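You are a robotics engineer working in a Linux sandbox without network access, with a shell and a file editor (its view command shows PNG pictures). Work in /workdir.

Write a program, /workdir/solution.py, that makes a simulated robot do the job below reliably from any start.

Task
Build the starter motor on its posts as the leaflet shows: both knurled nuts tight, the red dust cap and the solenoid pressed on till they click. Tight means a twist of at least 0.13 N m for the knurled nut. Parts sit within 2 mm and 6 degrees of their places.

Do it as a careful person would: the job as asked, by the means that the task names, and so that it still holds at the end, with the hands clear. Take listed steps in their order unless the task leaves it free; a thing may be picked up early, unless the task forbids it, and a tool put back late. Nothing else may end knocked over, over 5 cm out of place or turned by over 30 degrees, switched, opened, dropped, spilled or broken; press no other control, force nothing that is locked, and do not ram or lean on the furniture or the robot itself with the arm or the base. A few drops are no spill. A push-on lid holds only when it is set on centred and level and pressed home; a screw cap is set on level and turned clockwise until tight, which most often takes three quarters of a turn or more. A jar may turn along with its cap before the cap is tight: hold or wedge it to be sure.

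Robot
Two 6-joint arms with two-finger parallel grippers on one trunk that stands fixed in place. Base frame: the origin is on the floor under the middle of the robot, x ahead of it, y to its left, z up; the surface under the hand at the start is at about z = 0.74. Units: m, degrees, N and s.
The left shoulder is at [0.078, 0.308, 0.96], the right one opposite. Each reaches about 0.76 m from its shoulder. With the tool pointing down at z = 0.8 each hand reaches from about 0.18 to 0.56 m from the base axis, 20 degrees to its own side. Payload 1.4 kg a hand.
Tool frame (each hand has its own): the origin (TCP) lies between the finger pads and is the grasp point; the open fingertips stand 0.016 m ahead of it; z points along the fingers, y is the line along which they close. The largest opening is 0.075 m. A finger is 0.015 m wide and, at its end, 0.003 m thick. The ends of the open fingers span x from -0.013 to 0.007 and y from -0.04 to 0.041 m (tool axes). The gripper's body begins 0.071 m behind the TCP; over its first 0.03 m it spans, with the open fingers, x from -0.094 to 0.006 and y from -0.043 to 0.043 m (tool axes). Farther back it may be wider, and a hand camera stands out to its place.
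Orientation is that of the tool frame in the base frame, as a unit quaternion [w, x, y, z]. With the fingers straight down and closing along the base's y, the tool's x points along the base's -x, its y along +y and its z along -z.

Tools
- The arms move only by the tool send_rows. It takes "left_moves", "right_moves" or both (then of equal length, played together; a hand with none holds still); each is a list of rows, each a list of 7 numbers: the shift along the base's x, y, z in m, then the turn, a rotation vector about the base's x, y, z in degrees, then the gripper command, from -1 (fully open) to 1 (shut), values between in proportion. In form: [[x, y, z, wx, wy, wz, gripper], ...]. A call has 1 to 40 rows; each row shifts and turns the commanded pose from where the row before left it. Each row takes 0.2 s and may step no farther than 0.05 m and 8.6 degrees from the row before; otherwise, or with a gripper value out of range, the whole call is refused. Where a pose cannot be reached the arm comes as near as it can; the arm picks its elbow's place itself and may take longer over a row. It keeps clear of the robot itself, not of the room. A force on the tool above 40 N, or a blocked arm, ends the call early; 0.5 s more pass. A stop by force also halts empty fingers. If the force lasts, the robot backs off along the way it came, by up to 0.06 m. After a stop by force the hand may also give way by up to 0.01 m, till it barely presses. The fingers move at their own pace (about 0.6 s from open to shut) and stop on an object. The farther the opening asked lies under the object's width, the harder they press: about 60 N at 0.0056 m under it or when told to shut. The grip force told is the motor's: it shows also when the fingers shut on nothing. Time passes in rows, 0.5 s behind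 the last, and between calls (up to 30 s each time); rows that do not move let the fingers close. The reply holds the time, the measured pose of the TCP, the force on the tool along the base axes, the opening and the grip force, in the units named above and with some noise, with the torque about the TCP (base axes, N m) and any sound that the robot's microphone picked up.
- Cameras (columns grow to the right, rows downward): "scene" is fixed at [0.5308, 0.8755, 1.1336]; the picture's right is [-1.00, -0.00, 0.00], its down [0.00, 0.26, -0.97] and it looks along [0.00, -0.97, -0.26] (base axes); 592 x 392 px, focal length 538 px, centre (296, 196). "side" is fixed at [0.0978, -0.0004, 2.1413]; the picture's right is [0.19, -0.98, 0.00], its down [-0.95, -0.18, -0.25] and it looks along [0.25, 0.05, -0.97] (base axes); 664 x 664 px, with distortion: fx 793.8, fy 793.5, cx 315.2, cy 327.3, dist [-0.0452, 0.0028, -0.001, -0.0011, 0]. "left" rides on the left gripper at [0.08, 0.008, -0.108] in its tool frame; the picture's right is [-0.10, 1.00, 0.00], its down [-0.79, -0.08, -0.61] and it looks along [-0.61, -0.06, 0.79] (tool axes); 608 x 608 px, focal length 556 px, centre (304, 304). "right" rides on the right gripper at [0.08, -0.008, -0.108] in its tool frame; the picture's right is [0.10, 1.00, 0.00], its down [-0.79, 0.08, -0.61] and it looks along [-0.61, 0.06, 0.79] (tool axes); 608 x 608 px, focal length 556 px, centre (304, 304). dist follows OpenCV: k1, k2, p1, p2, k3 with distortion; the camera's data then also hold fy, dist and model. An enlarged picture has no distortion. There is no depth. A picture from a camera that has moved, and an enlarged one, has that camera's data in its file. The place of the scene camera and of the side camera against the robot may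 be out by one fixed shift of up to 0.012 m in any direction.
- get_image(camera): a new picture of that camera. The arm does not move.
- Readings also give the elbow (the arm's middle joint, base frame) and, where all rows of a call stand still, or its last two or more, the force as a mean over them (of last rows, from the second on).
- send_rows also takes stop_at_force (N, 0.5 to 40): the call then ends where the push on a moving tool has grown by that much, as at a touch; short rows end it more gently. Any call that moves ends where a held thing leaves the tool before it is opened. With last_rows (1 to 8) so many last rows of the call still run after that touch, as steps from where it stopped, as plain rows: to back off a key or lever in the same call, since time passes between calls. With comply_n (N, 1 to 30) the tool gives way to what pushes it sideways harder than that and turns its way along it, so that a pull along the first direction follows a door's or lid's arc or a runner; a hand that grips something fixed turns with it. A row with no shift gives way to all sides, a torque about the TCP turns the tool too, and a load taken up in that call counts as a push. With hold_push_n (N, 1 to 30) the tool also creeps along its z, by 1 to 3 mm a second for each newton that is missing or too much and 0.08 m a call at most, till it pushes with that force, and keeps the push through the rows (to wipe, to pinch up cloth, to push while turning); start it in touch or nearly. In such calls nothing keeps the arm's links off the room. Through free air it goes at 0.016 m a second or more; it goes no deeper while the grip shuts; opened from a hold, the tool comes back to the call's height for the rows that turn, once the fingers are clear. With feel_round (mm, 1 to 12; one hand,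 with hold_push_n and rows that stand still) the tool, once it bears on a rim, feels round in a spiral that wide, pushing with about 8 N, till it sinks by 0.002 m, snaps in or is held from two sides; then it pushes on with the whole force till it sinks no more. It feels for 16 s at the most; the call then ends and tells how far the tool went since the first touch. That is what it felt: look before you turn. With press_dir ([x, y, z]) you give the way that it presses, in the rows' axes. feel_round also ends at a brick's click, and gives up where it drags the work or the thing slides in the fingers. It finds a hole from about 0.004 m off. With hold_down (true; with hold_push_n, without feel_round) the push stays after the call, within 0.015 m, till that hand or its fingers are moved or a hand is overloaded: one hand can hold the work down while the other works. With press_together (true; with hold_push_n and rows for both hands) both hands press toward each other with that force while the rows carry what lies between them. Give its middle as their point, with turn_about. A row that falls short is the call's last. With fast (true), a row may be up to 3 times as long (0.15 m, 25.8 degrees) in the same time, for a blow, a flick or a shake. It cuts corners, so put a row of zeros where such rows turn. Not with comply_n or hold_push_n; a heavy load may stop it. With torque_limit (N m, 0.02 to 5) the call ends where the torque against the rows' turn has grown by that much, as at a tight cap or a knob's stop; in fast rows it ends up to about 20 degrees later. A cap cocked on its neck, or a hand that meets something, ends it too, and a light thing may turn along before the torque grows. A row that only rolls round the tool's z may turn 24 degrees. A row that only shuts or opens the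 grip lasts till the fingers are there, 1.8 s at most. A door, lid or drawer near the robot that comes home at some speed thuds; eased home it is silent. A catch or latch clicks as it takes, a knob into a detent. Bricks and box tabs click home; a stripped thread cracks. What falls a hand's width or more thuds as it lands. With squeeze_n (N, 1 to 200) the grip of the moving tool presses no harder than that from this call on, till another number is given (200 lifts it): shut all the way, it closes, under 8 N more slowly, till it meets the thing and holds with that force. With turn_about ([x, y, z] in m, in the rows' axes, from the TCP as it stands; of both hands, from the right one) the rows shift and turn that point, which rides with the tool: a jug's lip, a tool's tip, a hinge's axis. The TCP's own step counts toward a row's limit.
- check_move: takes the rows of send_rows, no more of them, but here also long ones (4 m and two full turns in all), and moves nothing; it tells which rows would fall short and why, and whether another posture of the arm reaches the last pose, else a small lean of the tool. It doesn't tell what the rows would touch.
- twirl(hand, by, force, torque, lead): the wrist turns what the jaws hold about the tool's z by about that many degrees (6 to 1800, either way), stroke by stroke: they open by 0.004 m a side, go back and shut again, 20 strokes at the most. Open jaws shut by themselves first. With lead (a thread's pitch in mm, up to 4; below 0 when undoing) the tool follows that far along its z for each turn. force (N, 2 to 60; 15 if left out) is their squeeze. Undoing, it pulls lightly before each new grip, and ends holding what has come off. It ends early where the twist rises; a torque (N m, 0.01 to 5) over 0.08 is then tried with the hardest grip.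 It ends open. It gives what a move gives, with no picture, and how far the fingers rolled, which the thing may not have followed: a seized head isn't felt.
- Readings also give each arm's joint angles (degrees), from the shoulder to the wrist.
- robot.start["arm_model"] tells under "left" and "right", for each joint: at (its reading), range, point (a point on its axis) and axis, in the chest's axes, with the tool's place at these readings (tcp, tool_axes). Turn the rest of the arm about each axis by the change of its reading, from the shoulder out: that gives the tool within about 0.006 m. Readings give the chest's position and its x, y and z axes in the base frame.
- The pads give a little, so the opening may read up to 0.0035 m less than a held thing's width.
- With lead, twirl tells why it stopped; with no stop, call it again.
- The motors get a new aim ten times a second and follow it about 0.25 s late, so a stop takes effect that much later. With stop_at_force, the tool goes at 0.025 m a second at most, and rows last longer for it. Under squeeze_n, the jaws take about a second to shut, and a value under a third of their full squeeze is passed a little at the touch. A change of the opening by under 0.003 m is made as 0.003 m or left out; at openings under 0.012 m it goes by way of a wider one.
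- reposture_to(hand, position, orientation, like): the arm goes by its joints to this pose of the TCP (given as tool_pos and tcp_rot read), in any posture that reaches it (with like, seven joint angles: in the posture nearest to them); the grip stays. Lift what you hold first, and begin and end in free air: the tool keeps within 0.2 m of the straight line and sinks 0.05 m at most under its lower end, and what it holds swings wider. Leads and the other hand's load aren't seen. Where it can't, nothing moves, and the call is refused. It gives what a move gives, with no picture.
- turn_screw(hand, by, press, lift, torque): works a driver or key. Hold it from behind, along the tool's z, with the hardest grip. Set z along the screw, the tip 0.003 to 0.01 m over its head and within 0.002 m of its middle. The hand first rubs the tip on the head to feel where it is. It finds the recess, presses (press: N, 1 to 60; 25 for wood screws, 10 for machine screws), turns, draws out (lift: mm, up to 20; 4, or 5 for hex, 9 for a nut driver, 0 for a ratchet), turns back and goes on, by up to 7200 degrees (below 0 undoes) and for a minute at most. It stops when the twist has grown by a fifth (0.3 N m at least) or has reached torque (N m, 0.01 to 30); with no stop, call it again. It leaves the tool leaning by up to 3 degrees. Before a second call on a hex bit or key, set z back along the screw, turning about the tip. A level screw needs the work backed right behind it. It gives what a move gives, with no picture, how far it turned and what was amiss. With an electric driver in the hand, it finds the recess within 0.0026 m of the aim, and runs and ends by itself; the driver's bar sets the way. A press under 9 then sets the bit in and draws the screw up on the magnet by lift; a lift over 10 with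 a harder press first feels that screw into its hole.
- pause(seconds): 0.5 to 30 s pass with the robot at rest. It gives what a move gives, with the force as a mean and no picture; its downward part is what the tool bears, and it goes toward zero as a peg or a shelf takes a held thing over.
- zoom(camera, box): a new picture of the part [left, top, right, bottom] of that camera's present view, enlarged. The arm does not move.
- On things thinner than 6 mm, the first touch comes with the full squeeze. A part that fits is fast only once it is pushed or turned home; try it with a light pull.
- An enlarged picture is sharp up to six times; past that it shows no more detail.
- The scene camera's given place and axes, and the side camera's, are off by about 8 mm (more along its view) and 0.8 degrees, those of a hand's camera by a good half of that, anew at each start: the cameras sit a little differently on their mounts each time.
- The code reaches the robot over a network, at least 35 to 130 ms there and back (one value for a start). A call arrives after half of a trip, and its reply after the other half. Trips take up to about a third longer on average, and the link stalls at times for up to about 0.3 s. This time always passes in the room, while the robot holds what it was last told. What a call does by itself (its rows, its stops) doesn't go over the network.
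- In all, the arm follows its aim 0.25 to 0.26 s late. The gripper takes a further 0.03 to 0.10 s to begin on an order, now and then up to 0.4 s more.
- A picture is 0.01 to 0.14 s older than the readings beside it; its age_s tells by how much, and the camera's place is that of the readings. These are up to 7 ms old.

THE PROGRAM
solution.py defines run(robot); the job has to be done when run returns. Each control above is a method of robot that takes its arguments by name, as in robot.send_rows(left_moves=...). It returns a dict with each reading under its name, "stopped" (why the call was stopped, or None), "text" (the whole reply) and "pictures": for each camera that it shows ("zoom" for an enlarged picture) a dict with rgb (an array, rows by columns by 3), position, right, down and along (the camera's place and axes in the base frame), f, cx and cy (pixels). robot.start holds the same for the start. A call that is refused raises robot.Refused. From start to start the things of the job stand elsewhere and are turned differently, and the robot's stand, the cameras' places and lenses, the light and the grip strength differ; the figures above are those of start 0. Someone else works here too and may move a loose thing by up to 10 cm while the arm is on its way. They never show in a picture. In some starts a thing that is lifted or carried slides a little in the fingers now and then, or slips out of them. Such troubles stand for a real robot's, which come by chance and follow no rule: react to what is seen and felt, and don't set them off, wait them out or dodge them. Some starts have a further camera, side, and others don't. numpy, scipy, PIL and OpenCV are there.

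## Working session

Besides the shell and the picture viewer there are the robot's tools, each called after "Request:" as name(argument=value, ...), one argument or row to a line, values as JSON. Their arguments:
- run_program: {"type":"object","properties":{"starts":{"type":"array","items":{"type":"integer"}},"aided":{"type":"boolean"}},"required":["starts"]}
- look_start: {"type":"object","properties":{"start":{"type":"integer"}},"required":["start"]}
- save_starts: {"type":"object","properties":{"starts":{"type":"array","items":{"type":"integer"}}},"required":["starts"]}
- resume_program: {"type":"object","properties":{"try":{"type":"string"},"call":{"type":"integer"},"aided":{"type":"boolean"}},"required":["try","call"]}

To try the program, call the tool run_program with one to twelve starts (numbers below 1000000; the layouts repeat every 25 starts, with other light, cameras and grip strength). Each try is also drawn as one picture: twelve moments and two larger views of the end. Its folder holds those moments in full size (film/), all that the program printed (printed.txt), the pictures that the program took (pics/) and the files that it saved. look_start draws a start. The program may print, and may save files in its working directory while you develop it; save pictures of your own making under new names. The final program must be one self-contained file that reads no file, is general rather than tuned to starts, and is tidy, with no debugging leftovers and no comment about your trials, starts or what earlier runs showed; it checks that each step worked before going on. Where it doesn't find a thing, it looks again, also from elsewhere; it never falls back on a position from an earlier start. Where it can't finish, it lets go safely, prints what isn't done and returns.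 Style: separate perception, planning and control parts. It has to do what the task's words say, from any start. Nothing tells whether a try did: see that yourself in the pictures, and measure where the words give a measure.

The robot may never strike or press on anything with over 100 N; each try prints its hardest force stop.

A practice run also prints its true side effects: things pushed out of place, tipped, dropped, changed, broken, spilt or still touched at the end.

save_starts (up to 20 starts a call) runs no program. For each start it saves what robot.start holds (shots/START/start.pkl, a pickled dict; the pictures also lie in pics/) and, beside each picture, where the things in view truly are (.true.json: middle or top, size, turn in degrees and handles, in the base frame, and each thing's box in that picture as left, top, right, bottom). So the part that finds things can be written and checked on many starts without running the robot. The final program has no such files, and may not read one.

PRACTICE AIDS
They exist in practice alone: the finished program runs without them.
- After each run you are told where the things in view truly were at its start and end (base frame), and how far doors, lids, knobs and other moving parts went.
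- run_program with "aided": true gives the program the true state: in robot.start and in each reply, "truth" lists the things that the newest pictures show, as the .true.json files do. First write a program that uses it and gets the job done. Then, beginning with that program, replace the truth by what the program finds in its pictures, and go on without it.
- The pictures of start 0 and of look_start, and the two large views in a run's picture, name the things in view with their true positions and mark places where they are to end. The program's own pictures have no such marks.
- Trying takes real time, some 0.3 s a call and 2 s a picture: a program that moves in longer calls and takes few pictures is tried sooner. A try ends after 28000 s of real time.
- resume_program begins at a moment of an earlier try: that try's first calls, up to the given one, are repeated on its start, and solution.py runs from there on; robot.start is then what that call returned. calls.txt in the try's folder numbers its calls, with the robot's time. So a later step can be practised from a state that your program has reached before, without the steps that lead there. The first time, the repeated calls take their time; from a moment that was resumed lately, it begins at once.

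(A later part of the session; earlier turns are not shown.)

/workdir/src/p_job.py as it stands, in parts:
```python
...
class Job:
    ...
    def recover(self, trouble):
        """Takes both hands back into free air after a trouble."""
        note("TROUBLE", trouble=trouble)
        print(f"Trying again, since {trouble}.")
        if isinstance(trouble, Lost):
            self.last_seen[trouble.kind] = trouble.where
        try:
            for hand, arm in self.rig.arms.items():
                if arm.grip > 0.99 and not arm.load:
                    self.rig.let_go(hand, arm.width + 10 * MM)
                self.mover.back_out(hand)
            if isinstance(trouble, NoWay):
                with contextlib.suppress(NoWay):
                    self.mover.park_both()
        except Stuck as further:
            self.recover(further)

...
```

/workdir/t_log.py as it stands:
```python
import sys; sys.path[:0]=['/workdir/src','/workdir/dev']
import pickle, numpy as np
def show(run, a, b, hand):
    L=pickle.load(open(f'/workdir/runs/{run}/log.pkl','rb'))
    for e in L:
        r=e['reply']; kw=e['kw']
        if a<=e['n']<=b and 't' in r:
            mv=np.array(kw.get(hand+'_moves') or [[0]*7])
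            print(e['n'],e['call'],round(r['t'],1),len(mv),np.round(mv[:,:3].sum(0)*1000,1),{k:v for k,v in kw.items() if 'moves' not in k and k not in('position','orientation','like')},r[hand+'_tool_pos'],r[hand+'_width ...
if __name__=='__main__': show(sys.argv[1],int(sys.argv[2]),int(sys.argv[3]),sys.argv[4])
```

```bash
cd /workdir && cat src/g_world.py src/m_mover.py
```

```text
from b_kinematics import *
from d_parts import *

ROOMY = 14 * MM
TABLE_ENDS = -0.635, 0.65
LOOSELY_SEATED = (PINION, FORK, CARRIER, PLANET, ARMATURE, PLUNGER, SPRING)
MOUNT = Shape([box(20, 140, -420, 420, 790, 870, "black")]
              + [Tube(65, 870, 1010, "black", at=(60, k * 300)) for k in (-1, 1)])


class Thing:
    """A part, where it was last seen."""

    def __init__(self, kind, T, score=1.0):
        self.kind, self.T, self.score = kind, T, score

    @property
    def body(self):
        return self.kind.shape, self.T

    @property
    def middle(self):
        return apply(self.T, self.kind.shape.middle)


class World:
    """What is known of the work place, in the base frame."""

    def __init__(self, bench):
        self.bench = bench
        self.loose, self.built, self.leaflet, self.unseen, self.failed_tools, self.doubted = [], [], None, [], [], []
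        self._shape = [], HOUSING

    @property
    def fixtures(self):
        return [(HOLDERS, self.bench), (MOUNT, np.eye(4))] + [(LEAFLET, self.leaflet)] * (self.leaflet is not None) + self.unseen

    @property
    def board(self):
        return apply(self.bench, BOARD_MIDDLE)[:2]

    @property
    def board_top(self):
        return self.bench[2, 3] + BOARD_MIDDLE[2]

    def on_board(self, points, beyond=0.0):
        return (np.abs((points[..., :2] - self.board) @ self.bench[:2, :2]) < BOARD_HALF + beyond).all(-1)

    def ground(self, points, beyond=0.0):
        return self.board_top - BOARD_THICKNESS * ~self.on_board(points, beyond)

    def on_motor(self, point):
        x, y, z = apply(inv(self.bench), point) / MM
        return abs(x) < 65 and -85 < y < 35 and z > 25

    def doubt(self, thing):
        """Forgets a loose part. It takes a clear sight to find it in the same place again."""
        self.loose.remove(thing)
        self.doubted.append(thing)

    def is_doubted(self, thing):
        return any(some.kind is thing.kind and np.linalg.norm(some.middle - thing.middle) < 20 * MM for some in self.doubted)

    def failures_near(self, hand, tools):
        """How often a hand has failed at a pose much like each of some poses."""
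        count = np.zeros(len(tools))
        for failed in (tool for side, tool in self.failed_tools if side == hand):
            alike = np.einsum("nij,ij->n", tools[:, :3, :3], failed[:3, :3]) > 2.8
            count += alike & (np.linalg.norm(tools[:, :3, 3] - failed[:3, 3], axis=1) < 0.025)
        return count

    def slide_board(self, bench):
        """Moves the board, with all that stands on it, so that the bench comes to a new pose."""
        change = bench @ inv(self.bench)
        for thing in self.loose:
            if self.on_board(thing.middle):
                thing.T = change @ thing.T
        self.bench = bench

    def motor(self, without=None):
        return [(HOUSING, self.bench)] + [(thing.kind.shape, self.bench @ thing.T) for thing in self.built if thing is not without]

    def built_part(self, kind):
        return next(thing for thing in self.built if thing.kind is kind)

    def count_built(self, kind):
        return sum(thing.kind is kind for thing in self.built)

    def move_built(self, thing, T):
        """Gives a part of the motor a new pose in the bench frame. The carrier takes its planets along."""
        for rider in self.built:
            if thing.kind is CARRIER and rider.kind is PLANET:
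                rider.T = T @ inv(thing.T) @ rider.T
        thing.T = T

    @property
    def carrier_turn(self):
        return yaw_of(self.built_part(CARRIER).T[:3, 0])

    def turn_carrier(self, to):
        """Books the carrier and its planets as turned by an angle from their places."""
        for thing, step in zip(self.built, STEPS):
            if step.kind in (CARRIER, PLANET):
                thing.T = pose(turn(EZ, to)) @ seat_pose(step)

    def drift(self, step, height):
        """How far the base of a step has taken the step's axis sideways, at a height (mm)."""
        if step.base is None:
            return np.zeros(3)
        ideal = seat_pose(*steps_of(step.base))
        point = np.r_[step.seat[:2], height] * MM
        return self.bench[:3, :3] @ (apply(self.built_part(step.base).T @ inv(ideal), point) - point) * [1, 1, 0]

    def seat(self, step):
        return shifted(self.bench @ seat_pose(step), self.drift(step, step.seat[2]) * step.gates[-1].on_base)

    def leaning(self, step, seat):
        """A seat's pose, tipped as its step's part is when the hand brings it."""
        axis = cross(seat[:3, 3] - self.bench[:3, 3], EZ)
        return turned_about(seat, turn(axis, step.lean), seat[:3, 3]) if step.lean else seat

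    def motor_shape(self, without=None):
        """The housing and what is built on it, less the parts that sit loosely, as one shape in the bench frame."""
        firm = [thing for thing in self.built if thing.kind not in LOOSELY_SEATED and thing is not without]
        key = [thing.T.tobytes() for thing in firm]
        if self._shape[0] != key:
            solids = [solid.placed(upright(thing.T, thing.kind.shape.middle)) for thing in firm for solid in thing.kind.shape.solids]
            self._shape = key, Shape(HOUSING.solids + solids, slot=SLOT)
        return self._shape[1]

    def bodies(self, without=None):
        return self.motor(without) + [thing.body for thing in self.loose if thing is not without] + self.fixtures

    def obstacles(self, without=None):
        return Obstacles(self.bodies(without), self.board_top)


def box_distance(*sides):
    outside = np.sqrt(sum(np.maximum(side, 0) ** 2 for side in sides))
    return outside + np.minimum(functools.reduce(np.maximum, sides), 0)


def gripper_distance(points, shut, opened):
    """Distance of points (tool frame) from the gripper, with all that its fingers sweep between two openings."""
    x, y, z = points[..., 0] / MM, np.abs(points[..., 1]) / MM, points[..., 2] / MM
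    front, back, thick = (np.interp(z, FINGER_SECTIONS[::-1, 0], FINGER_SECTIONS[::-1, k]) for k in (1, 2, 3))
    inner, outer = shut / MM / 2 - y, y - opened / MM / 2
    finger = np.minimum(box_distance(np.maximum(x - front, 0.75 * (back - x)), np.maximum(inner, outer - thick), np.abs(z + 27.5) - 43.5),
                        box_distance(np.abs(x + 80) - 15, np.maximum(inner, outer - 23), np.abs(z + 63) - 8.5))
    body = box_distance(np.abs(x + 44) - 51, y - 46, np.abs(z + 82.5) - 17.5)
    motor = box_distance(np.hypot(x + 44, y) - 31, np.abs(z + 150) - 55)
    camera = np.minimum(box_distance(np.hypot(x - 87, z + 122) - 17, y - 22),
                        box_distance(np.abs(x - 30) - 50, y - 12, np.abs(z + 125) - 7))
    sway = 0.028 * np.clip(5 - z, 0, 150)
    return (np.minimum(np.minimum(finger, body), np.minimum(motor, camera)) - sway) * MM


def finger_rims():
    """Points along the edges of the end of a finger, its pad at y = 0."""
    z = np.array([16, 13.5, 11, 8, 5.5, 1, -4, -9, -14.5, -25, -36, -54.5, -71])
    front, back, thick = (np.interp(z, FINGER_SECTIONS[::-1, 0], FINGER_SECTIONS[::-1, k]) for k in (1, 2, 3))
    return np.vstack([np.c_[x, y, z] for x in (front, back) for y in (0 * z, thick)] + [[0, 0, 16], [0, 2.7, 16]]) * MM


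FINGER_RIMS = finger_rims()
BODY_CORNERS = np.array([(x, k * y, z) for k in (-1, 0, 1) for x, y, z in (
    (7, 46, -65), (-95, 46, -65), (-95, 46, -100), (89, 22, -105), (104, 22, -120), (85, 22, -139), (-44, 31, -200),
    (-75, 0, -200), (-13, 0, -200))]) * MM


def gripper_points(widths):
    """Corners and edges of the gripper at several openings, (n, m, 3)."""
    finger = FINGER_RIMS + np.multiply.outer(widths / 2, EY)[:, None]
    return np.concatenate([finger, finger * [1, -1, 1], np.broadcast_to(BODY_CORNERS, (len(widths), *BODY_CORNERS.shape))], 1)


def transformed(poses, points):
    return points @ poses[:, :3, :3].transpose(0, 2, 1) + poses[:, None, :3, 3]


def localized(poses, points):
    return (points - poses[:, None, :3, 3]) @ poses[:, :3, :3]


# The robot keeps these balls (x, y, z, radius in the tool frame) away from its trunk and its other arm.
HAND_BALLS = np.array([(x, k * y, z, r) for k in (-1, 1) for x, y, z, r in (
    (-62, 43, -73, 55), (-7, 37, -62, 51), (3, 27, 16, 36), (95, 10, -130, 27), (-45, 0, -150, 48))]) * MM
WRIST_REACH = 0.118
# These cover the wrist's motors, in the frame of the link that the hand hinges on, and the end of the forearm.
WRIST_BALLS = np.array([(-52, 0, 0, 34), (-69, 0, 0, 37), (-66, 0, -26, 38), (0, -12, -74, 42), (0, 12, -74, 42)]) * MM
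FOREARM_BALLS = np.array([(0, 0, -55, 42), (0, 0, -110, 42)]) * MM


def wrist_balls(hand, tools):
    """Centres (n, m, 3) and radii of balls that cover an arm's wrist when its hand is at some poses."""
    q, hinges = solve_joints(hand, tools)[0], transformed(tools, WRIST_IN_TOOL[None])
    link, forearm = (ARM_STANDS[hand][:3, :3] @ Rotation.from_euler("ZY", np.c_[-SIDE[hand] * q[:, 0], pitch], degrees=True).as_matrix()
                     for pitch in (q[:, 1:4].sum(1), q[:, 1:3].sum(1) - FOREARM_BEND))
    offsets = [WRIST_BALLS[:, :3] @ link.transpose(0, 2, 1),
               FOREARM_BALLS[:, :3] @ forearm.transpose(0, 2, 1) - WRIST_LINK * link[:, None, :, 2]]
    return hinges + np.concatenate(offsets, 1), np.r_[WRIST_BALLS[:, 3], FOREARM_BALLS[:, 3]]


def wall_gap(world, tools):
    """How far a hand and its wrist stay within the ends of the table, where a wall or shelves may stand."""
    balls = np.vstack([HAND_BALLS, [*WRIST_IN_TOOL, WRIST_REACH]])
    along = transformed(inv(world.bench) @ tools, balls[:, :3])[..., 1]
    return (np.minimum(along - TABLE_ENDS[0], TABLE_ENDS[1] - along) - balls[:, 3]).min(1)


def ground_clearance(world, tools, opened):
    """How far a hand stays from the table, the board and the walls."""
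    opened, room = np.broadcast_to(opened, len(tools)), np.zeros(len(tools))
    for rows in np.array_split(np.arange(len(tools)), len(tools) // 500 + 1):
        points = transformed(tools[rows], gripper_points(opened[rows]))
        room[rows] = np.minimum((points[..., 2] - world.ground(points, 4 * MM)).min(1), wall_gap(world, tools[rows]))
    return room


class Obstacles:
    """Bodies, each a (shape, pose), that a hand has to keep clear of, and the height of the floor under them."""

    def __init__(self, bodies, floor=0.0):
        self.bodies, self.floor = bodies, floor
        self.middles = np.array([apply(T, shape.middle) for shape, T in bodies])
        self.sizes = np.array([shape.radius for shape, _ in bodies])
        self.points = np.vstack([apply(T, shape.patches()[0]) for shape, T in bodies])
        self.radii = np.concatenate([shape.patches()[1] for shape, _ in bodies])
        self.owners = np.repeat(np.arange(len(bodies)), [len(shape.patches()[1]) for shape, _ in bodies])

    def clearance(self, tools, shut, opened, load=None, enough=ROOMY):
        """For each tool pose the least distance from the bodies, up to enough. load: shape and pose of what is held."""
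        shut, opened = (np.broadcast_to(w, len(tools)) for w in (shut, opened))
        if len(tools) > 150:
            return np.concatenate([self.clearance(tools[k:k + 150], shut[k:k + 150], opened[k:k + 150], load, enough)
                                   for k in range(0, len(tools), 150)])

        def distance(points, rows=slice(None)):
            local = localized(tools[rows], points)
            d = gripper_distance(local, shut[rows, None], opened[rows, None])
            return d if load is None else np.minimum(d, load[0].hull_distance(apply(inv(load[1]), local)))

        near = np.flatnonzero((distance(self.middles) < self.sizes + enough).any(0)[self.owners])
        rough = distance(self.points[near, 0])
        least = rough.min(1, initial=enough)
        rows, columns = np.nonzero((rough - self.radii[near] < least[:, None]) & (least[:, None] > -MM))
        fine = distance(self.points[near[columns]], rows).min(1)
        np.minimum.at(least, rows, fine)
        close = (fine < 4 * MM) & (least[rows] > -MM)
        rows, owners = rows[close], self.owners[near[columns[close]]]
        for owner in set(owners.tolist()):
            (shape, T), some = self.bodies[owner], np.unique(rows[owners == owner])
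            rims = transformed(inv(T) @ tools[some], gripper_points(opened[some]))
            least[some] = np.minimum(least[some], shape.distance(rims.reshape(-1, 3)).reshape(len(some), -1).min(1))
        return least

    def tree(self):
        return KDTree(self.points.reshape(-1, 3), balanced_tree=False)

    def wrist_clearance(self, hand, tools):
        centres, radii = wrist_balls(hand, tools)
        distances = self.tree.query(centres, distance_upper_bound=0.08)[0]
        return (np.minimum(distances, centres[..., 2] - self.floor) - radii).min(1)


def trunk_gap(hand, tools):
    x, y, z = transformed(inv(ARM_STANDS[hand]) @ tools, HAND_BALLS[:, :3]).T
    return (box_distance(x - 0.139, np.abs(y) - 0.42, z - 0.87).T - HAND_BALLS[:, 3]).min(1)


def arm_balls(hand, q):
    """Centres and radii of balls that cover an arm."""
    tool, joints, axes = arm_chain(hand, q)
    links = np.vstack([np.linspace(joints[1], joints[2], 4), np.linspace(joints[2], joints[3], 5)[1:], joints[4]])
    links = np.vstack([links, joints[4] + SIDE[hand] * axes[4] * 0.045])
    return np.vstack([links, apply(tool, HAND_BALLS[:, :3])]), np.r_[np.full(len(links), 0.062), HAND_BALLS[:, 3]]


def ball_gap(a, b):
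    return (np.linalg.norm(a[0][:, None] - b[0], axis=2) - a[1][:, None] - b[1]).min()
from l_survey import *


class Mover:
    """Takes the arms through free air."""

    def __init__(self, rig, calibration, world):
        self.rig, self.calibration, self.world = rig, calibration, world

    def traveller(self, hand, opening=None, sweep=()):
        """sweep lists poses that the other hand is going to take."""
        arm, rival = self.rig.arms[hand], other(hand)
        balls = [arm_balls(rival, q) for q in [self.rig.joints(rival), *(solve_joints(rival, sweep)[0] if len(sweep) else ())]]
        return Traveller(self.world, hand, arm.width if opening is None else opening, arm.load and arm.load.body,
                         tuple(map(np.concatenate, zip(*balls))))

    def set_opening(self, hand, opening):
        """Opens or shuts an empty hand, after lifting it to where there is room for that."""
        rig = self.rig
        if abs(rig.arms[hand].width - opening) > 2 * MM:
            traveller, here = self.traveller(hand), rig.joints(hand)
            widths = sorted((rig.arms[hand].width, opening))
            for joints in [here] + [traveller.lifted(here, up) for up in (0.03, 0.06, 0.1, 0.15)]:
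                if traveller.obstacles.clearance(arm_chain(hand, joints)[0][None], *widths)[0] > 7 * MM:
                    break
            if joints is not here:
                self.go(hand, joints)
            rig.set_opening(hand, opening)

    def rise(self, hand):
        """Lifts a hand well above the table, and parks it."""
        traveller, here = self.traveller(hand), self.rig.joints(hand)
        up = self.world.board_top + 0.16 - self.rig.tool(hand)[2, 3]
        if up > 0.02:
            above = traveller.lifted(here, up)
            if traveller.room(arm_chain(hand, above)[0][None])[0] > 12 * MM:
                self.go(hand, above)
        self.park(hand)

    def park(self, hand):
        """Takes a hand out to its side, as far as the table reaches."""
        tool = pose(leaning_tool(10 * SIDE[hand], 10), (0.3, 0.42 * SIDE[hand], 1.04))
        tool = shifted(tool, EY * SIDE[hand] * min(wall_gap(self.world, tool[None])[0] - 0.035, 0))
        if gap(self.rig.tool(hand), tool)[0] > 0.03:
            self.go(hand, solve_joints(hand, tool)[0][0], make_room=False)

    def park_both(self):
        """Takes both hands up and out to their sides, whichever of them can go first."""
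        with contextlib.suppress(NoWay):
            self.rise(HANDS[0])
        for hand in HANDS[::-1]:
            self.rise(hand)

    def go(self, hand, joints, opening=None, make_room=True):
        """Takes an arm to some joint angles, parking the other if that is in the way."""
        if opening is not None:
            self.set_opening(hand, opening)
        traveller = self.traveller(hand)
        crowded = make_room and traveller.arm_gap(joints) < ARM_MARGIN + 30 * MM
        path = None if crowded else traveller.path(self.rig.joints(hand), joints)
        if path is None and make_room:
            self.park(other(hand))
            path = self.traveller(hand).path(self.rig.joints(hand), joints)
        if path is None:
            raise NoWay("there is no clear way")
        self.rig.travel({hand: path[0]}, path[1] * (0.6 if self.rig.arms[hand].load else 1))

    def go_to(self, hand, tool, opening=None):
        joints, margin = solve_joints(hand, tool)
        if margin[0] < -3:
            raise Stuck("a pose is out of reach")
        self.go(hand, np.clip(joints[0], JOINT_LOW + 3, JOINT_HIGH - 3), opening)

    def make_room(self, hand, sweep):
        """Parks the other arm if it is near any of some poses that a hand is going to take."""
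        traveller = self.traveller(hand)
        if min(map(traveller.arm_gap, solve_joints(hand, sweep)[0])) < ARM_MARGIN + 10 * MM:
            self.park(other(hand))

    def look_from(self, hand, points, distances, preference, occluders=(), sweep=()):
        """Takes a hand's camera to where it sees some points. Tells whether there is such a place."""
        choices = looking_tools(self.calibration.mount(hand), distances)
        joints = best_viewpoint(self.traveller(hand, FULL_OPENING, sweep), choices, points, occluders, preference,
                                self.rig.joints(hand))
        if joints is None:
            return False
        self.go(hand, joints, FULL_OPENING, make_room=False)
        return True

    def watch(self, hand, points, tool, sweep):
        """Brings the other hand's camera to where it sees some points from the side while a hand works at them."""
        own = unit(points.mean(0) - apply(tool, self.calibration.mount(hand)[:3, 3]))

        def preference(lines):
            length = np.linalg.norm(lines, axis=1)
            return 1.5 * (lines @ own / length) ** 2 + 1.5 * np.abs(lines[:, 2] / length + 0.55) + 4 * length

        occluders = gripper_bodies(tool, self.rig.arms[hand].width) + [(CAMERA_BODY, tool)] + self.world.motor()
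        try:
            if self.look_from(other(hand), points, (0.22, 0.26, 0.31, 0.37, 0.43, 0.5), preference, occluders, sweep):
                return [hand, other(hand)]
        except Stuck:
            self.back_out(other(hand))
        self.make_room(hand, sweep)
        return [hand]

    def back_out(self, hand):
        """Takes a hand back into free air after something has gone wrong."""
        rig, arm = self.rig, self.rig.arms[hand]
        arm.push, points, arm.exit = 0.0, arm.exit, []
        if not points and self.traveller(hand).room(rig.tool(hand)[None])[0] < 6 * MM:
            points = [rig.tool(hand)[:3, 3] + EZ * 0.04]
        for point in points:
            try:
                rig.go_straight(hand, pose(rig.tool(hand)[:3, :3], point), 0.008, rest=1)
            except Lost:
                raise
            except Stuck:
                continue
```

```bash
cd /workdir && for d in runs/04[4-9]_* runs/05[0-2]_*; do if ! grep -q "is built" $d/printed.txt 2>/dev/null; then if [ -f $d/notes.txt ]; then g=$(grep -h "GAVE UP" $d/notes.txt | cut -c1-80); [ -z "$g" ] && continue; fi; echo "$d: $(grep -h 'Trying' $d/printed.txt | sed 's/Trying again, since //' | uniq -c | tail -3 | tr -s ' ' | tr '\n' ';' | cut -c1-220) $(ls $d | grep -c pkl)"; fi; done
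```

```text
runs/045_start74:  12
runs/046_start59:  2 the grip has missed the planet gear.; 1 the hand has met something.; 2 the planet gear is not where it was.; 0
runs/047_start59:  0
runs/048_start59:  0
runs/049_start50:  1 the pinion drive is not where it was.; 5 the pinion drive can't be found.; 16
runs/049_start71:  1 the pinion drive has left the hand.; 6 the pinion drive can't be found.; 17
runs/050_start89:  2 the planet carrier can't be found.; 7 the planet gear can't be gripped where it seems to lie.; 1 the planet gear is not where it was.; 0
runs/052_start94:  6 the pinion drive can't be found.; 0
runs/052_start99:  1 the shift fork is not where it was.; 2 the shift fork can't be gripped where it seems to lie.; 2 the shift fork can't be found.; 0
```

```bash
cd /workdir && cat src/j_arms.py; cat dev/stub.py; sed -n 1,200p dev/devjob.py
```

```text
from f_calibration import *
from i_routes import *

FRICTION = np.array([0.16, 0.48, 0.36, 0.25, 0.28, 0.22])
STIFFNESS = np.radians([75, 70, 75, 10.5, 10.5, 10.5])
STEP_SCATTER = np.array([0.16, 0.10, 0.11, 0.10, 0.09, 0.08])
BLOCKING_STRAIN = np.array([1.3, 1.8, 2.0, 4.0, 3.5, 3.0])
JOINT_SETS = np.array(list(itertools.product((False, True), repeat=6))[1:])
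SHOULDER_JOINT = np.eye(6)[1]


class Stuck(Exception):
    """Something that was tried did not work out."""


class NoWay(Stuck):
    """An arm has no clear way to where it should go."""


class BadGrip(Stuck):
    """A part can't be put in its place as the hand holds it."""


class Lost(Stuck):
    """A part has left the hand or the place where it was."""

    def __init__(self, kind, where, how):
        super().__init__(f"the {kind.name} {how}")
        self.kind, self.where = kind, where


def grip_value(opening):
    return float(np.clip(1 - 2 * opening / FULL_OPENING, -1, 1))


class Arm:
    """One arm: what it was told, what it reads, and what it holds.

    Each joint trails its aim by a bias and by its friction, on the side given by way. The orders sent lie beyond
    the aims by what the joints give under a force: the load's weight, less any push. lash tells on which side of its
    play the first joint lies. fix takes the calibrated tool pose to the true one as last seen near here. exit lists
    the points through which the tool gets back into free air."""

    def __init__(self, hand, reply):
        self.hand, self.grip, self.load = hand, -1.0, None
        self.q = joint_reading(reply, hand)
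        self.aim, self.told, self.way = self.q.copy(), self.q.copy(), np.zeros(6)
        self.bias, self.friction = np.zeros(6), FRICTION.copy()
        self.lash, self.fix, self.push, self.astray, self.exit = 0.0, np.eye(4), 0.0, False, []
        self.free_twists = []
        self.read(reply)

    def read(self, reply, passing=()):
        q = joint_reading(reply, self.hand)
        first = [self.q[0], *(p[0] for p in passing if abs(p[0] - q[0]) > 0.8), q[0]]
        for change in np.diff(first):
            self.lash = float(np.clip(self.lash + change * (abs(change) > 0.04) / USUAL_PLAY, -1, 1))
        self.q, self.width = q, reply[self.hand + "_width"]

    def hold(self, load):
        self.load, self.push, self.bias = load, 0.0, self.bias * (self.weight < 0.3)

    @property
    def weight(self):
        return self.load.kind.grams * 9.81e-3 if self.load else 0.0

    @property
    def posture(self):
        return Posture(self.hand, self.q, self.lash)

    @property
    def strain(self):
        """By how many degrees each joint is held back from its aim, beyond what is usual."""
        return self.aim - self.q - self.bias - self.way * self.friction

    def is_held_back(self, by):
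        """Whether the joints are strained beyond the usual, so that the tool lags by a distance."""
        lag = jacobian(self.hand, self.q, arm_chain(self.hand, self.q)[0][:3, 3])[:3] @ self.strain
        return bool((np.abs(self.strain) > BLOCKING_STRAIN).any() and np.linalg.norm(lag) > by)

    def learn_trail(self, before):
        """Learns from how the joints have come to rest after a move through free air."""
        surprise = np.clip(self.strain, -0.8, 0.8) * (np.abs(self.q - before) > 0.15)
        self.bias = np.clip(self.bias + 0.3 * surprise, -1.5, 1.5)
        self.friction = np.clip(self.friction + 0.17 * surprise * self.way, 0.5 * FRICTION, 2.2 * FRICTION)

    def give(self, q, force):
        """By how many degrees the joints give way to a force on the middle of what the hand holds."""
        point = apply(arm_chain(self.hand, q)[0], self.load.middle if self.load else EZ * 0.012)
        return np.degrees(force @ jacobian(self.hand, q, point)[:3]) / STIFFNESS

    def order_for(self, aim):
        return aim + self.give(aim, EZ * (self.weight - self.push))

    def slack_aim(self):
        """An aim that urges the joints on less, so that a jolt leaves the arm where it is."""
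        way, self.way = self.way, np.zeros(6)
        return self.aim - way * 0.7 * FRICTION

    def aims_along(self, joints):
        """Aims that take the joints through some angles. Joints that needn't move keep their aims."""
        aim, anchor, aims = self.aim.copy(), self.q.copy(), []
        for q in joints:
            moved = np.abs(q - anchor) > 0.1
            self.way[moved], anchor[moved] = np.sign(q - anchor)[moved], q[moved]
            aim[moved] = (q + self.bias + self.way * self.friction)[moved]
            aims.append(aim.copy())
        return aims

    def aim_after(self, step):
        """The aim for a small step of some joints. A joint that goes on the same way is always urged further."""
        way = np.sign(step)
        change = self.q + step + self.bias + way * self.friction - self.aim
        change = way * np.maximum(way * change, np.maximum(0.6 * np.abs(step), 0.12))
        self.way = np.where(step != 0, way, self.way)
        return self.aim + change


class Rig:
    """Moves the arms, in true coordinates."""

    def __init__(self, robot, calibration):
        self.robot, self.calibration, self.reply = robot, calibration, robot.start
        self.arms, self.heard = {hand: Arm(hand, robot.start) for hand in HANDS}, ""

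    def tool(self, hand):
        arm = self.arms[hand]
        return arm.fix @ self.calibration.tool(arm.posture)

    def joints(self, hand):
        return self.arms[hand].q + self.calibration.offsets(hand, self.arms[hand].q)

    def readings_at(self, hand, joints, lash=0.0):
        return np.array([q - self.calibration.offsets(hand, q, lash) for q in joints])

    def bodies(self, hand):
        """A hand as shapes, with what it holds."""
        arm, tool = self.arms[hand], self.tool(hand)
        held = [(arm.load.kind.shape, tool @ arm.load.T)] if arm.load else []
        return gripper_bodies(tool, arm.width) + held

    def take_reply(self, reply, aims=None):
        self.reply = reply
        for hand, arm in self.arms.items():
            arm.read(reply, (aims or {}).get(hand, ()))

    def rebase(self, hand):
        arm = self.arms[hand]
        arm.told, arm.way, arm.push, arm.astray = arm.q.copy(), np.zeros(6), 0.0, True
        arm.aim = arm.q - arm.give(arm.q, EZ * arm.weight)

    def resync(self, hand):
        """Gives an arm in free air its order anew, whole, after a move that fell short left that order in doubt."""
        arm = self.arms[hand]
        arm.aim, arm.way = arm.q.copy(), np.zeros(6)
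        order = arm.order_for(arm.aim)
        tool = arm_chain(hand, order, AS_READ)[0]
        try:
            self.take_reply(self.robot.reposture_to(hand=hand, position=tool[:3, 3].tolist(), like=np.insert(order, 2, 0).tolist(),
                                                    orientation=np.roll(Rotation.from_matrix(tool[:3, :3]).as_quat(), 1).tolist()))
            arm.told, arm.bias, arm.astray = order, np.zeros(6), False
        except self.robot.Refused:
            arm.aim = arm.told - arm.give(arm.q, EZ * arm.weight)

    def play(self, aims, pace=1.0, rest=0, free=False, grip=None, **options):
        """Takes the arms through their lists of aims together.

        rest is the number of still rows after the move, and grip their grip; free says that nothing is touched."""
        before = {hand: self.arms[hand].q for hand in aims}
        rows = {}
        for hand, corners in aims.items():
            arm = self.arms[hand]
            tools, orders = [arm_chain(hand, arm.told)[0]], [arm.order_for(aim) for aim in corners]
            for a, b in zip([arm.told, *orders], orders):
                tools += joint_steps(hand, a, b, 0.048 * pace, 8.4 * pace)[1]
            tools = inv(ARM_STANDS[hand]) @ np.array(tools)
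            rows[hand] = [[*(b[:3, 3] - a[:3, 3]).tolist(), *np.degrees(rotvec(b[:3, :3] @ a[:3, :3].T)).tolist(), arm.grip]
                          for a, b in zip(tools, tools[1:])]
            arm.aim, arm.told = corners[-1], orders[-1]
        count = max(map(len, rows.values())) + rest
        for hand in rows:
            self.arms[hand].grip = self.arms[hand].grip if grip is None else grip
            rows[hand] += [[0.0] * 6 + [self.arms[hand].grip]] * (count - len(rows[hand]))
        for first in range(0, count, 40):
            try:
                reply = self.robot.send_rows(**{hand + "_moves": rows[hand][first:first + 40] for hand in rows}, **options)
            except self.robot.Refused as refusal:
                reply = {**self.reply, "stopped": str(refusal), "heard": ""}
            trouble = reply["stopped"] or any(words in reply["text"] for words in ("out of reach", "leant on"))
            self.heard += reply.get("heard") or ""
            self.take_reply(reply, aims if trouble or first + 40 >= count else None)
            for hand, arm in self.arms.items():
                lost = arm.load if arm.load and arm.width < max(0.35 * arm.load.width, arm.load.width - 9 * MM) else None
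                if lost or (hand in aims and arm.load and "left the tool" in str(trouble)):
                    lost, arm.load = arm.load, None
                    self.rebase(hand)
                    raise Lost(lost.kind, apply(self.tool(hand), lost.middle), "has left the hand")
            if trouble:
                for hand in aims:
                    self.rebase(hand)
                note("stopped", text=[line for line in reply["text"].split("\n") if "stopped" in line or "out of reach" in line or "leant" in line])
                raise Stuck("a move was cut short")
        for hand in aims if free else ():
            arm = self.arms[hand]
            if arm.is_held_back(17 * MM):
                note("blocked", strain=arm.strain)
                arm.way = np.zeros(6)
                self.play({hand: [arm.q.copy()]})
                raise Stuck("the hand has met something")
            if not arm.is_held_back(8 * MM):
                arm.learn_trail(before[hand])

    def travel(self, paths, pace=1.0):
        """Follows paths of true joint angles through free air."""
        for hand in paths:
            self.arms[hand].fix, self.arms[hand].exit = np.eye(4), []
            if self.arms[hand].astray:
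                self.resync(hand)
        self.play({hand: self.arms[hand].aims_along(self.readings_at(hand, path)) for hand, path in paths.items()}, pace, rest=2, free=True)

    def motor_angles(self, hand, tools):
        """The readings at which the tool is at some true poses."""
        arm = self.arms[hand]
        joints = solve_joints(hand, inv(arm.fix) @ np.array(tools))[0]
        lash = np.clip(arm.lash + (joints[-1, 0] - self.joints(hand)[0]) / USUAL_PLAY, -1, 1)
        return np.clip(self.readings_at(hand, joints, lash), JOINT_LOW - 1, JOINT_HIGH + 1)

    def follow(self, hand, tools, **options):
        self.play({hand: self.arms[hand].aims_along(self.motor_angles(hand, tools))}, **options)

    def go_straight(self, hand, goal, stride=0.02, **options):
        """Moves the tool along a line, by a stride a row."""
        start = self.tool(hand)
        distance, angle = gap(start, goal)
        shares = np.linspace(0, 1, int(max(distance / stride, angle / 6)) + 2)[1:]
        self.follow(hand, [blend(start, goal, s) for s in shares], **options)

    def step_joints(self, hand, step, **options):
        self.play({hand: [self.arms[hand].aim_after(step)]}, **options)

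    def miss(self, hand, goal, point, tolerances):
        """How far a point of the tool is from where a goal pose has it, and the tool's turn, in tolerances."""
        tool = self.tool(hand)
        return motion_between(tool, goal, apply(tool, point)) / in_metres(tolerances)

    def is_within(self, hand, goal, point, tolerances):
        x, y, z, *turns = self.miss(hand, goal, point, tolerances)
        return max(math.hypot(x, y), abs(z), np.linalg.norm(turns)) < 1

    def settle(self, hand, goal, point, tolerances, tries=5):
        """Brings the tool to a pose within tolerances (mm and degrees, base axes), moving as few joints as it can."""
        for _ in range(tries):
            if self.is_within(hand, goal, point, tolerances):
                return True
            arm = self.arms[hand]
            rates = jacobian(hand, self.joints(hand), apply(self.calibration.tool(arm.posture), point))
            step = surest_step(rates / in_metres(tolerances)[:, None], self.miss(hand, goal, point, tolerances), arm.way)
            self.step_joints(hand, step, rest=1 + int(np.abs(step).max() > 0.6), free=True)
        return self.is_within(hand, goal, point, tolerances)

    def set_opening(self, hand, opening):
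        self.arms[hand].grip = grip_value(opening)
        self.play({hand: [self.arms[hand].aim]})

    def let_go(self, hand, opening):
        arm = self.arms[hand]
        arm.hold(None)
        arm.grip = grip_value(opening)
        self.play({hand: [arm.slack_aim()]}, rest=1)

    def shut(self, hand, squeeze):
        self.play({hand: [self.arms[hand].slack_aim()]}, rest=1, grip=1.0, squeeze_n=squeeze)


def in_metres(tolerances):
    return np.r_[np.array(tolerances[:3]) * MM, np.radians(tolerances[3:])]


def surest_step(rates, miss, way):
    """The step of the joints that is likeliest to end near the goal, given how each joint that moves will scatter."""
    options = []
    for joints in JOINT_SETS:
        used, step = rates[:, joints], np.zeros(6)
        step[joints] = np.linalg.solve(used.T @ used + 0.3 * np.eye(joints.sum()), used.T @ miss)
        scatter = rates * joints * (STEP_SCATTER + 0.04 * (step * way <= 0) + 0.04 * np.abs(step))
        spread, left = scatter @ scatter.T + 0.25 * np.eye(6), miss - rates @ step
        if np.abs(step[joints]).min() > 0.06 or joints.all():
            options.append((left @ np.linalg.solve(spread, left) + np.linalg.slogdet(spread)[1], step))
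    return min(options, key=lambda option: option[0])[1]
import sys
sys.path.insert(0, '/workdir/dev')
from devjob import drive
def run(robot):
    drive(robot)
"""The job with notes and overlay pictures, for practice runs."""
import sys,os,time,pickle,traceback
for p in ('src','dev','tools'): sys.path.insert(0,'/workdir/'+p)
from p_job import *
import devnote
from montage import montage
np.set_printoptions(precision=2,suppress=True,linewidth=200)
LOG=open('notes.txt','w')
def devlog(*w): print(*w,file=LOG,flush=True)
def draw(v,items,occ):
    im=(255*(v.rgb[:,:,::-1]/255.)**.75).astype(np.uint8).copy()
    for (sh,T),col in zip(items,((0,255,0),(255,0,255),(0,255,255))):
        P=seen_edges(sh,T,v,occ+[b for b in items if b[0] is not sh],most=1500)[0]
        for u in v.project(apply(T,P)): cv2.circle(im,(int((u[0]-.5)*16),int((u[1]-.5)*16)),10,col,-1,cv2.LINE_AA,4)
    return im
class DevJob(Job):
    count=0
    def __init__(self,robot):
        super().__init__(robot); devnote.HOOK[0]=self.note
    def note(self,tag,views=(),shapes=(),**kw):
        self.count+=1; out=[]
        for k,x in kw.items():
            if k=='fit': out.append('score %s n %s'%(x.scores,x.counts.astype(int)))
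            elif k in('moved','miss','sd'): out.append('%s %s'%(k,np.r_[x[:3]/MM,np.degrees(x[3:])]))
            else: out.append('%s %s'%(k,x))
        devlog('%3d %.1f'%(self.count,self.rig.reply['t']),tag,*out)
        if views:
            os.makedirs('n',exist_ok=True)
            ims=[draw(v,[(sh,Ts[i]) for sh,Ts in shapes],[]) for i,v in enumerate(views)]
            cv2.imwrite('n/%03d_%s.jpg'%(self.count,tag.replace(' ','_')),np.hstack(ims),[1,88])
            dump(self,'n/%03d.pkl'%self.count,views=list(views),shapes=[Ts for _,Ts in shapes])
BYNAME={k.name:k for k in KINDS}; BYNAME['starter armature']=ARMATURE
import copyreg
def kind_named(n): return BYNAME[n]
copyreg.pickle(Kind,lambda k:(kind_named,(k.name,)))
def unpack_view(d,jpg):
    v=View.__new__(View); v.__dict__=d; v.rgb=cv2.imdecode(jpg,1); v.paint_maps={}; v.hands=[]; v.__dict__.setdefault('balance',None); return v
copyreg.pickle(View,lambda v:(unpack_view,({k:x for k,x in v.__dict__.items() if k not in('rgb','store','paint_maps','hands')},cv2.imencode('.jpg',np.ascontiguousarray(v.rgb),[1,96,cv2.IMWRITE_JPEG_SAMPLING_FACTOR,cv2.IMWRITE_JPEG_SAMPLING_FACTOR_444])[1])))
def dump(job,name,**more):
    w=job.world; sh=w._shape; w._shape=(-1,None)
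    pickle.dump(dict(world=w,arms=job.rig.arms,cal=job.calibration.__dict__,lenses={h:View(np.zeros((8,8,3),np.uint8),v.f,v.centre,v.camera) for h,v in job.sight.lenses.items()},reply={k:v for k,v in job.rig.reply.items() if k!='pictures'},count=job.count,
        balances=job.sight.balances,table=job.scout.table,last_seen=job.last_seen,nuts_tight=job.nuts_tight,**more),open(name,'wb')); w._shape=sh
def restore(name,robot=None):
    d=pickle.load(open(name,'rb')); job=DevJob.__new__(DevJob); job.robot=robot; job.count=d['count']
    for v in d['lenses'].values(): v.rgb=np.zeros((608,608,3),np.uint8); v.size=np.array([608,608])
    job.calibration=Calibration.__new__(Calibration); job.calibration.__dict__=d['cal']; job.calibration.adopt(job.calibration.state)
    job.rig=Rig.__new__(Rig); job.rig.__dict__.update(robot=robot,calibration=job.calibration,reply=d['reply'],arms=d['arms'],heard='')
    job.world=d['world']; job.sight=Sight.__new__(Sight); job.sight.__dict__.update(robot=robot,rig=job.rig,calibration=job.calibration,lenses=d['lenses'],world=job.world,balances=d.get('balances',{}))
    job.mover=Mover(job.rig,job.calibration,job.world); devnote.HOOK[0]=job.note; job.scout=Scout(job); job.scout.table=d.get('table'); job.last_seen=d.get('last_seen',{}); job.nuts_tight=d.get('nuts_tight',False)
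    for k,x in World(np.eye(4)).__dict__.items(): job.world.__dict__.setdefault(k,x)
    for v in d.get('views',()): v.hands=job.sight.hands(v.posture.hand)
    job.saved=d; job.seat_sights=itertools.cycle(globals().get("SEAT_SIGHTS",())); return job
class Counting:
    """wraps the robot, counts calls"""
    def __init__(s,robot,n=0): s._r=robot; s.start=robot.start; s.Refused=robot.Refused; s.n=n; s.real=0; s.log=[]; s.job=None
    def __getattr__(s,k):
        f=getattr(s._r,k)
        def g(**kw):
            t=time.time(); r=f(**kw); s.n+=1; s.real+=time.time()-t; s.last=r
            s.log.append(dict(n=s.n,real=time.time()-t,call=k,kw=kw,reply={a:b for a,b in r.items() if a not in('pictures','truth')},postures=s.job and {h:a.posture for h,a in s.job.rig.arms.items()},aims=s.job and {h:(a.aim.copy(),a.way.copy()) for h,a in s.job.rig.arms.items()}))
            return r
        return g
def drive(robot,state=None,last=18,patch=None):
    """state: None (from the start) or a pkl to restore"""
    import resource
    t0=time.time(); robot=Counting(robot)
    if state:
        job=restore(state,robot); robot.n=job.saved['call']; job.rig.take_reply(robot.start)
        for h in HANDS: job.rig.resync(h)
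    else: job=DevJob(robot)
    robot.job=job
    def stamp(tag):
        dump(job,f'{tag}.pkl',call=robot.n); devlog('STEP',tag,'call',robot.n,'t %.0f real %.0f in calls %.0f cpu %.0f MB %d'%(job.rig.reply['t'],time.time()-t0,robot.real,time.process_time(),resource.getrusage(0).ru_maxrss//1000))
    class Enough(Exception): pass
    def build(step):
        i=len(job.world.built); stamp(f's{i}')
        if i>=last: raise Enough
        Job.build(job,step)
    def tighten(): stamp('nuts'); Job.tighten(job)
    def find(kinds,area):
        V=job.scout.views; before=list(job.world.loose); ok=Scout.find(job.scout,kinds,area); loose=job.world.loose; job.world.loose=before
        dump(job,'find%03d.pkl'%job.count,views=V,kinds=kinds,area=area); job.world.loose=loose
        devlog('FOUND',', '.join('%s %.2f %s t%.0f'%(t.kind.name,t.score,(t.middle/MM).round().astype(int),angle_between(t.T[:3,2],EZ)) for t in loose if t not in before)); return ok
    job.build,job.tighten,job.scout.find=build,tighten,find
    try:
        if patch: patch(job)
        try:
            if not state: job.prepare()
            job.assemble(); devlog('DONE')
        except Stuck as trouble: devlog('GAVE UP',trouble,job.left_to_do()[:1]); dump(job,'crash.pkl',call=robot.n)
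        job.stand_clear()
    except Enough: pass
    except Exception:
        devlog('CRASH',traceback.format_exc()); dump(job,'crash.pkl',call=robot.n)
    stamp('end'); pickle.dump(robot.log,open('log.pkl','wb'))
import glob,json
def views_of_run(run,cal):
    """all hand-camera pictures of a run (not resumed) with poses by a calibration"""
    d='/workdir/runs/'+run; L=pickle.load(open(d+'/log.pkl','rb')); files=[f for f in sorted(glob.glob(d+'/pics/*.png')) if '/000_' not in f]; out=[]; last=None
    for e in L:
        if e['call'] in('get_image','zoom'):
            f=files.pop(0); j=json.load(open(f[:-4]+'.json')); h=e['kw']['camera']
            if h not in HANDS: continue
            p=e.get('postures',{}).get(h) or Posture(h,joint_reading(last,h),0)
            v=View(cv2.imread(f)[:,:,::-1].copy(),j['f'],(j['cx'],j['cy']),cal.camera(p)); v.posture=p; v.width=last[h+'_width']; v.file=f; out.append(v)
        elif 'left_width' in e['reply']: last=e['reply']
    return out
```

```bash
cd /workdir && mv t_log.py scratch/ && ls -t scratch/*.pkl | head -12; grep -l "89" scratch/*.py | head; cat scratch/t_flip.py; cat scratch/t_route.py | head -40; cat tools/sub.py
```

```text
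scratch/w99.pkl
scratch/sv99.pkl
scratch/sv94.pkl
scratch/x.pkl
scratch/world15.pkl
scratch/world5.pkl
scratch/world14.pkl
scratch/world4.pkl
scratch/world3.pkl
scratch/world10.pkl
scratch/world9.pkl
scratch/world2.pkl
scratch/built.py
scratch/clean.py
scratch/h1.py
scratch/mf.py
scratch/t_89.py
scratch/t_89b.py
scratch/t_c43.py
scratch/t_f70.py
from t_f50 import *
def chain(job,step,label):
    w=job.world; out=[]; t0=time.time()
    for k in range(4):
        try: tr=job.way_to_fetch(step)
        except Stuck as e: out.append('NONE'); break
        th=tr.source.thing; tool=tr.source.tools(tr.take.index)
        out.append('%s:%s c%.1f tilt%.0f w%.1f lean%.0f->%s'%(th.kind.name[:5],tr.hand[0],tr.cost,tr.source.grips.tilt[tr.take.index],tr.source.grips.width[tr.take.index]/MM,angle_between(tool[:3,2],-EZ),'SEAT' if tr.target.step else 't%.0f'%angle_between(tr.target.T[:3,2],EZ)))
        if tr.target.step: break
        th.T=come_to_rest(w,th.kind,tr.target.T)
    print(label,' | '.join(out),'%.0fs'%(time.time()-t0),flush=True)
def fresh(kind):
    job=restore('w99.pkl'); devnote.HOOK[0]=lambda *a,**k:None; w=job.world; step=steps_of(kind)[0]
    for s in STEPS[1:STEPS.index(step)]:
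        w.built.append(Thing(s.kind,seat_pose(s))); w.loose.remove(next(t for t in w.loose if t.kind is s.kind))
    return job,w,step,next(t for t in w.loose if t.kind is kind)
if __name__=='__main__':
  rng=np.random.default_rng(int(sys.argv[1]))
  for name in sys.argv[2:]:
    kind=globals()[name.split(':')[0]]; job,w,step,f=fresh(kind)
    if name=='FORK': chain(job,step,'as is'); continue
    while 1:
        p=np.r_[rng.uniform(0.33,0.66),rng.uniform(-0.35,0.35),0]; p[2]=w.ground(p); r=kind.shape.radius
        if w.on_board(p,r)==w.on_board(p,-r) and all(np.linalg.norm((apply(T,s.patches()[0][:,0])-p)[:,:2],axis=1).min()>r+0.012 for s,T in w.bodies(without=f)): break
    az=rng.uniform(0,360)
    f.T=resting_pose(FORK,p,105,az,heading(rng.choice(FORK.sides))) if name.endswith('side') else resting_pose(kind,p,rng.choice([180,200]) if kind is FORK else 180,az)
    chain(job,step,'%s %s'%(name,(p/MM).round()))
"""plans all steps on surveyed worlds: t_route.py S[:kind] ..."""
import sys; sys.path.insert(0,'/workdir/dev')
import os; os.chdir('/workdir/scratch')
from devjob import *
def load(s):
    if os.path.exists(f'w{s}.pkl'): return restore(f'w{s}.pkl').world
    job=restore(f'survey{s}.pkl'); d=pickle.load(open(f'world{s}.pkl','rb')); w=job.world; w.leaflet=d['leaflet']; w.loose=[Thing(BYNAME[n],T) for n,T in d['things']]; return w
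def upto(w,kind):
    for st in STEPS:
        if st.kind is kind: return st,next(t for t in w.loose if t.kind is kind)
        w.loose.remove(next(t for t in w.loose if t.kind is st.kind)); w.built.append(Thing(st.kind,seat_pose(st)))
if __name__=='__main__':
  for s in sys.argv[1:]:
    s,_,only=s.partition(':'); w=load(int(s)); out=[]; t00=time.time()
    for st in STEPS:
        th=next((t for t in w.loose if t.kind is st.kind),None); t0=time.time()
        if th is not None:
            txt=st.kind.name.split()[-1 if st.kind in(CARRIER,FRAME,BRACKET,NUT,PLUNGER,SPRING,FORK,CAP) else 0][:5]+'(%d,%d t%.0f):'%(*th.middle[:2]/MM,angle_between(th.T[:3,2],EZ)); n=0
            while n<5 and only in st.kind.name:
                tr,cost=next_transfer(Site(Setting(w,th),th.T),st); n+=1
                if not tr:
                    tr=awkward_move(w,th,st)
                    if not tr: txt+='NONE'; break
                    r=tr.target.thing; r.T=come_to_rest(w,r.kind,tr.target.T); txt+='[%s %s%.1f to %s t%.0f]*'%(r.kind.name,tr.hand[0],tr.cost,(r.middle[:2]/MM).round(),angle_between(r.T[:3,2],EZ)); continue
                txt+='%s%.1f'%(tr.hand[0],tr.cost)+'*'*(tr.source.grips is not grips_of(st.kind))
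                if tr.target.step: break
                th.T=come_to_rest(w,th.kind,tr.target.T); txt+='>'
            if n and (n>1+(st.kind is PLANET) or not tr or tr.cost>4+2*(st.kind is PLANET) or only or '*' in txt): out.append(txt+' %.0fs'%(time.time()-t0))
            w.loose.remove(th)
        w.built.append(Thing(st.kind,seat_pose(st)))
    import resource; print(resource.getrusage(0).ru_maxrss//1000,"MB",end=" "); print(s,(w.bench[:2,3]/MM).round(),'%.0fs'%(time.time()-t00),' | '.join(out),flush=True)
def sub(f,a,b):
    f='/workdir/'+f if '/' in f else '/workdir/src/'+[x for x in __import__('os').listdir('/workdir/src') if x.startswith(f+'_')][0]
    s=open(f).read(); assert s.count(a)==1,(f,s.count(a),a); open(f,'w').write(s.replace(a,b))
def between(f,a,z,b):
    f='/workdir/'+f if '/' in f else '/workdir/src/'+[x for x in __import__('os').listdir('/workdir/src') if x.startswith(f+'_')][0]
    s=open(f).read(); assert s.count(a)==1,(f,s.count(a),a); i=s.index(a); j=s.index(z,i+1) if z else len(s); open(f,'w').write(s[:i]+b+s[j:])
```

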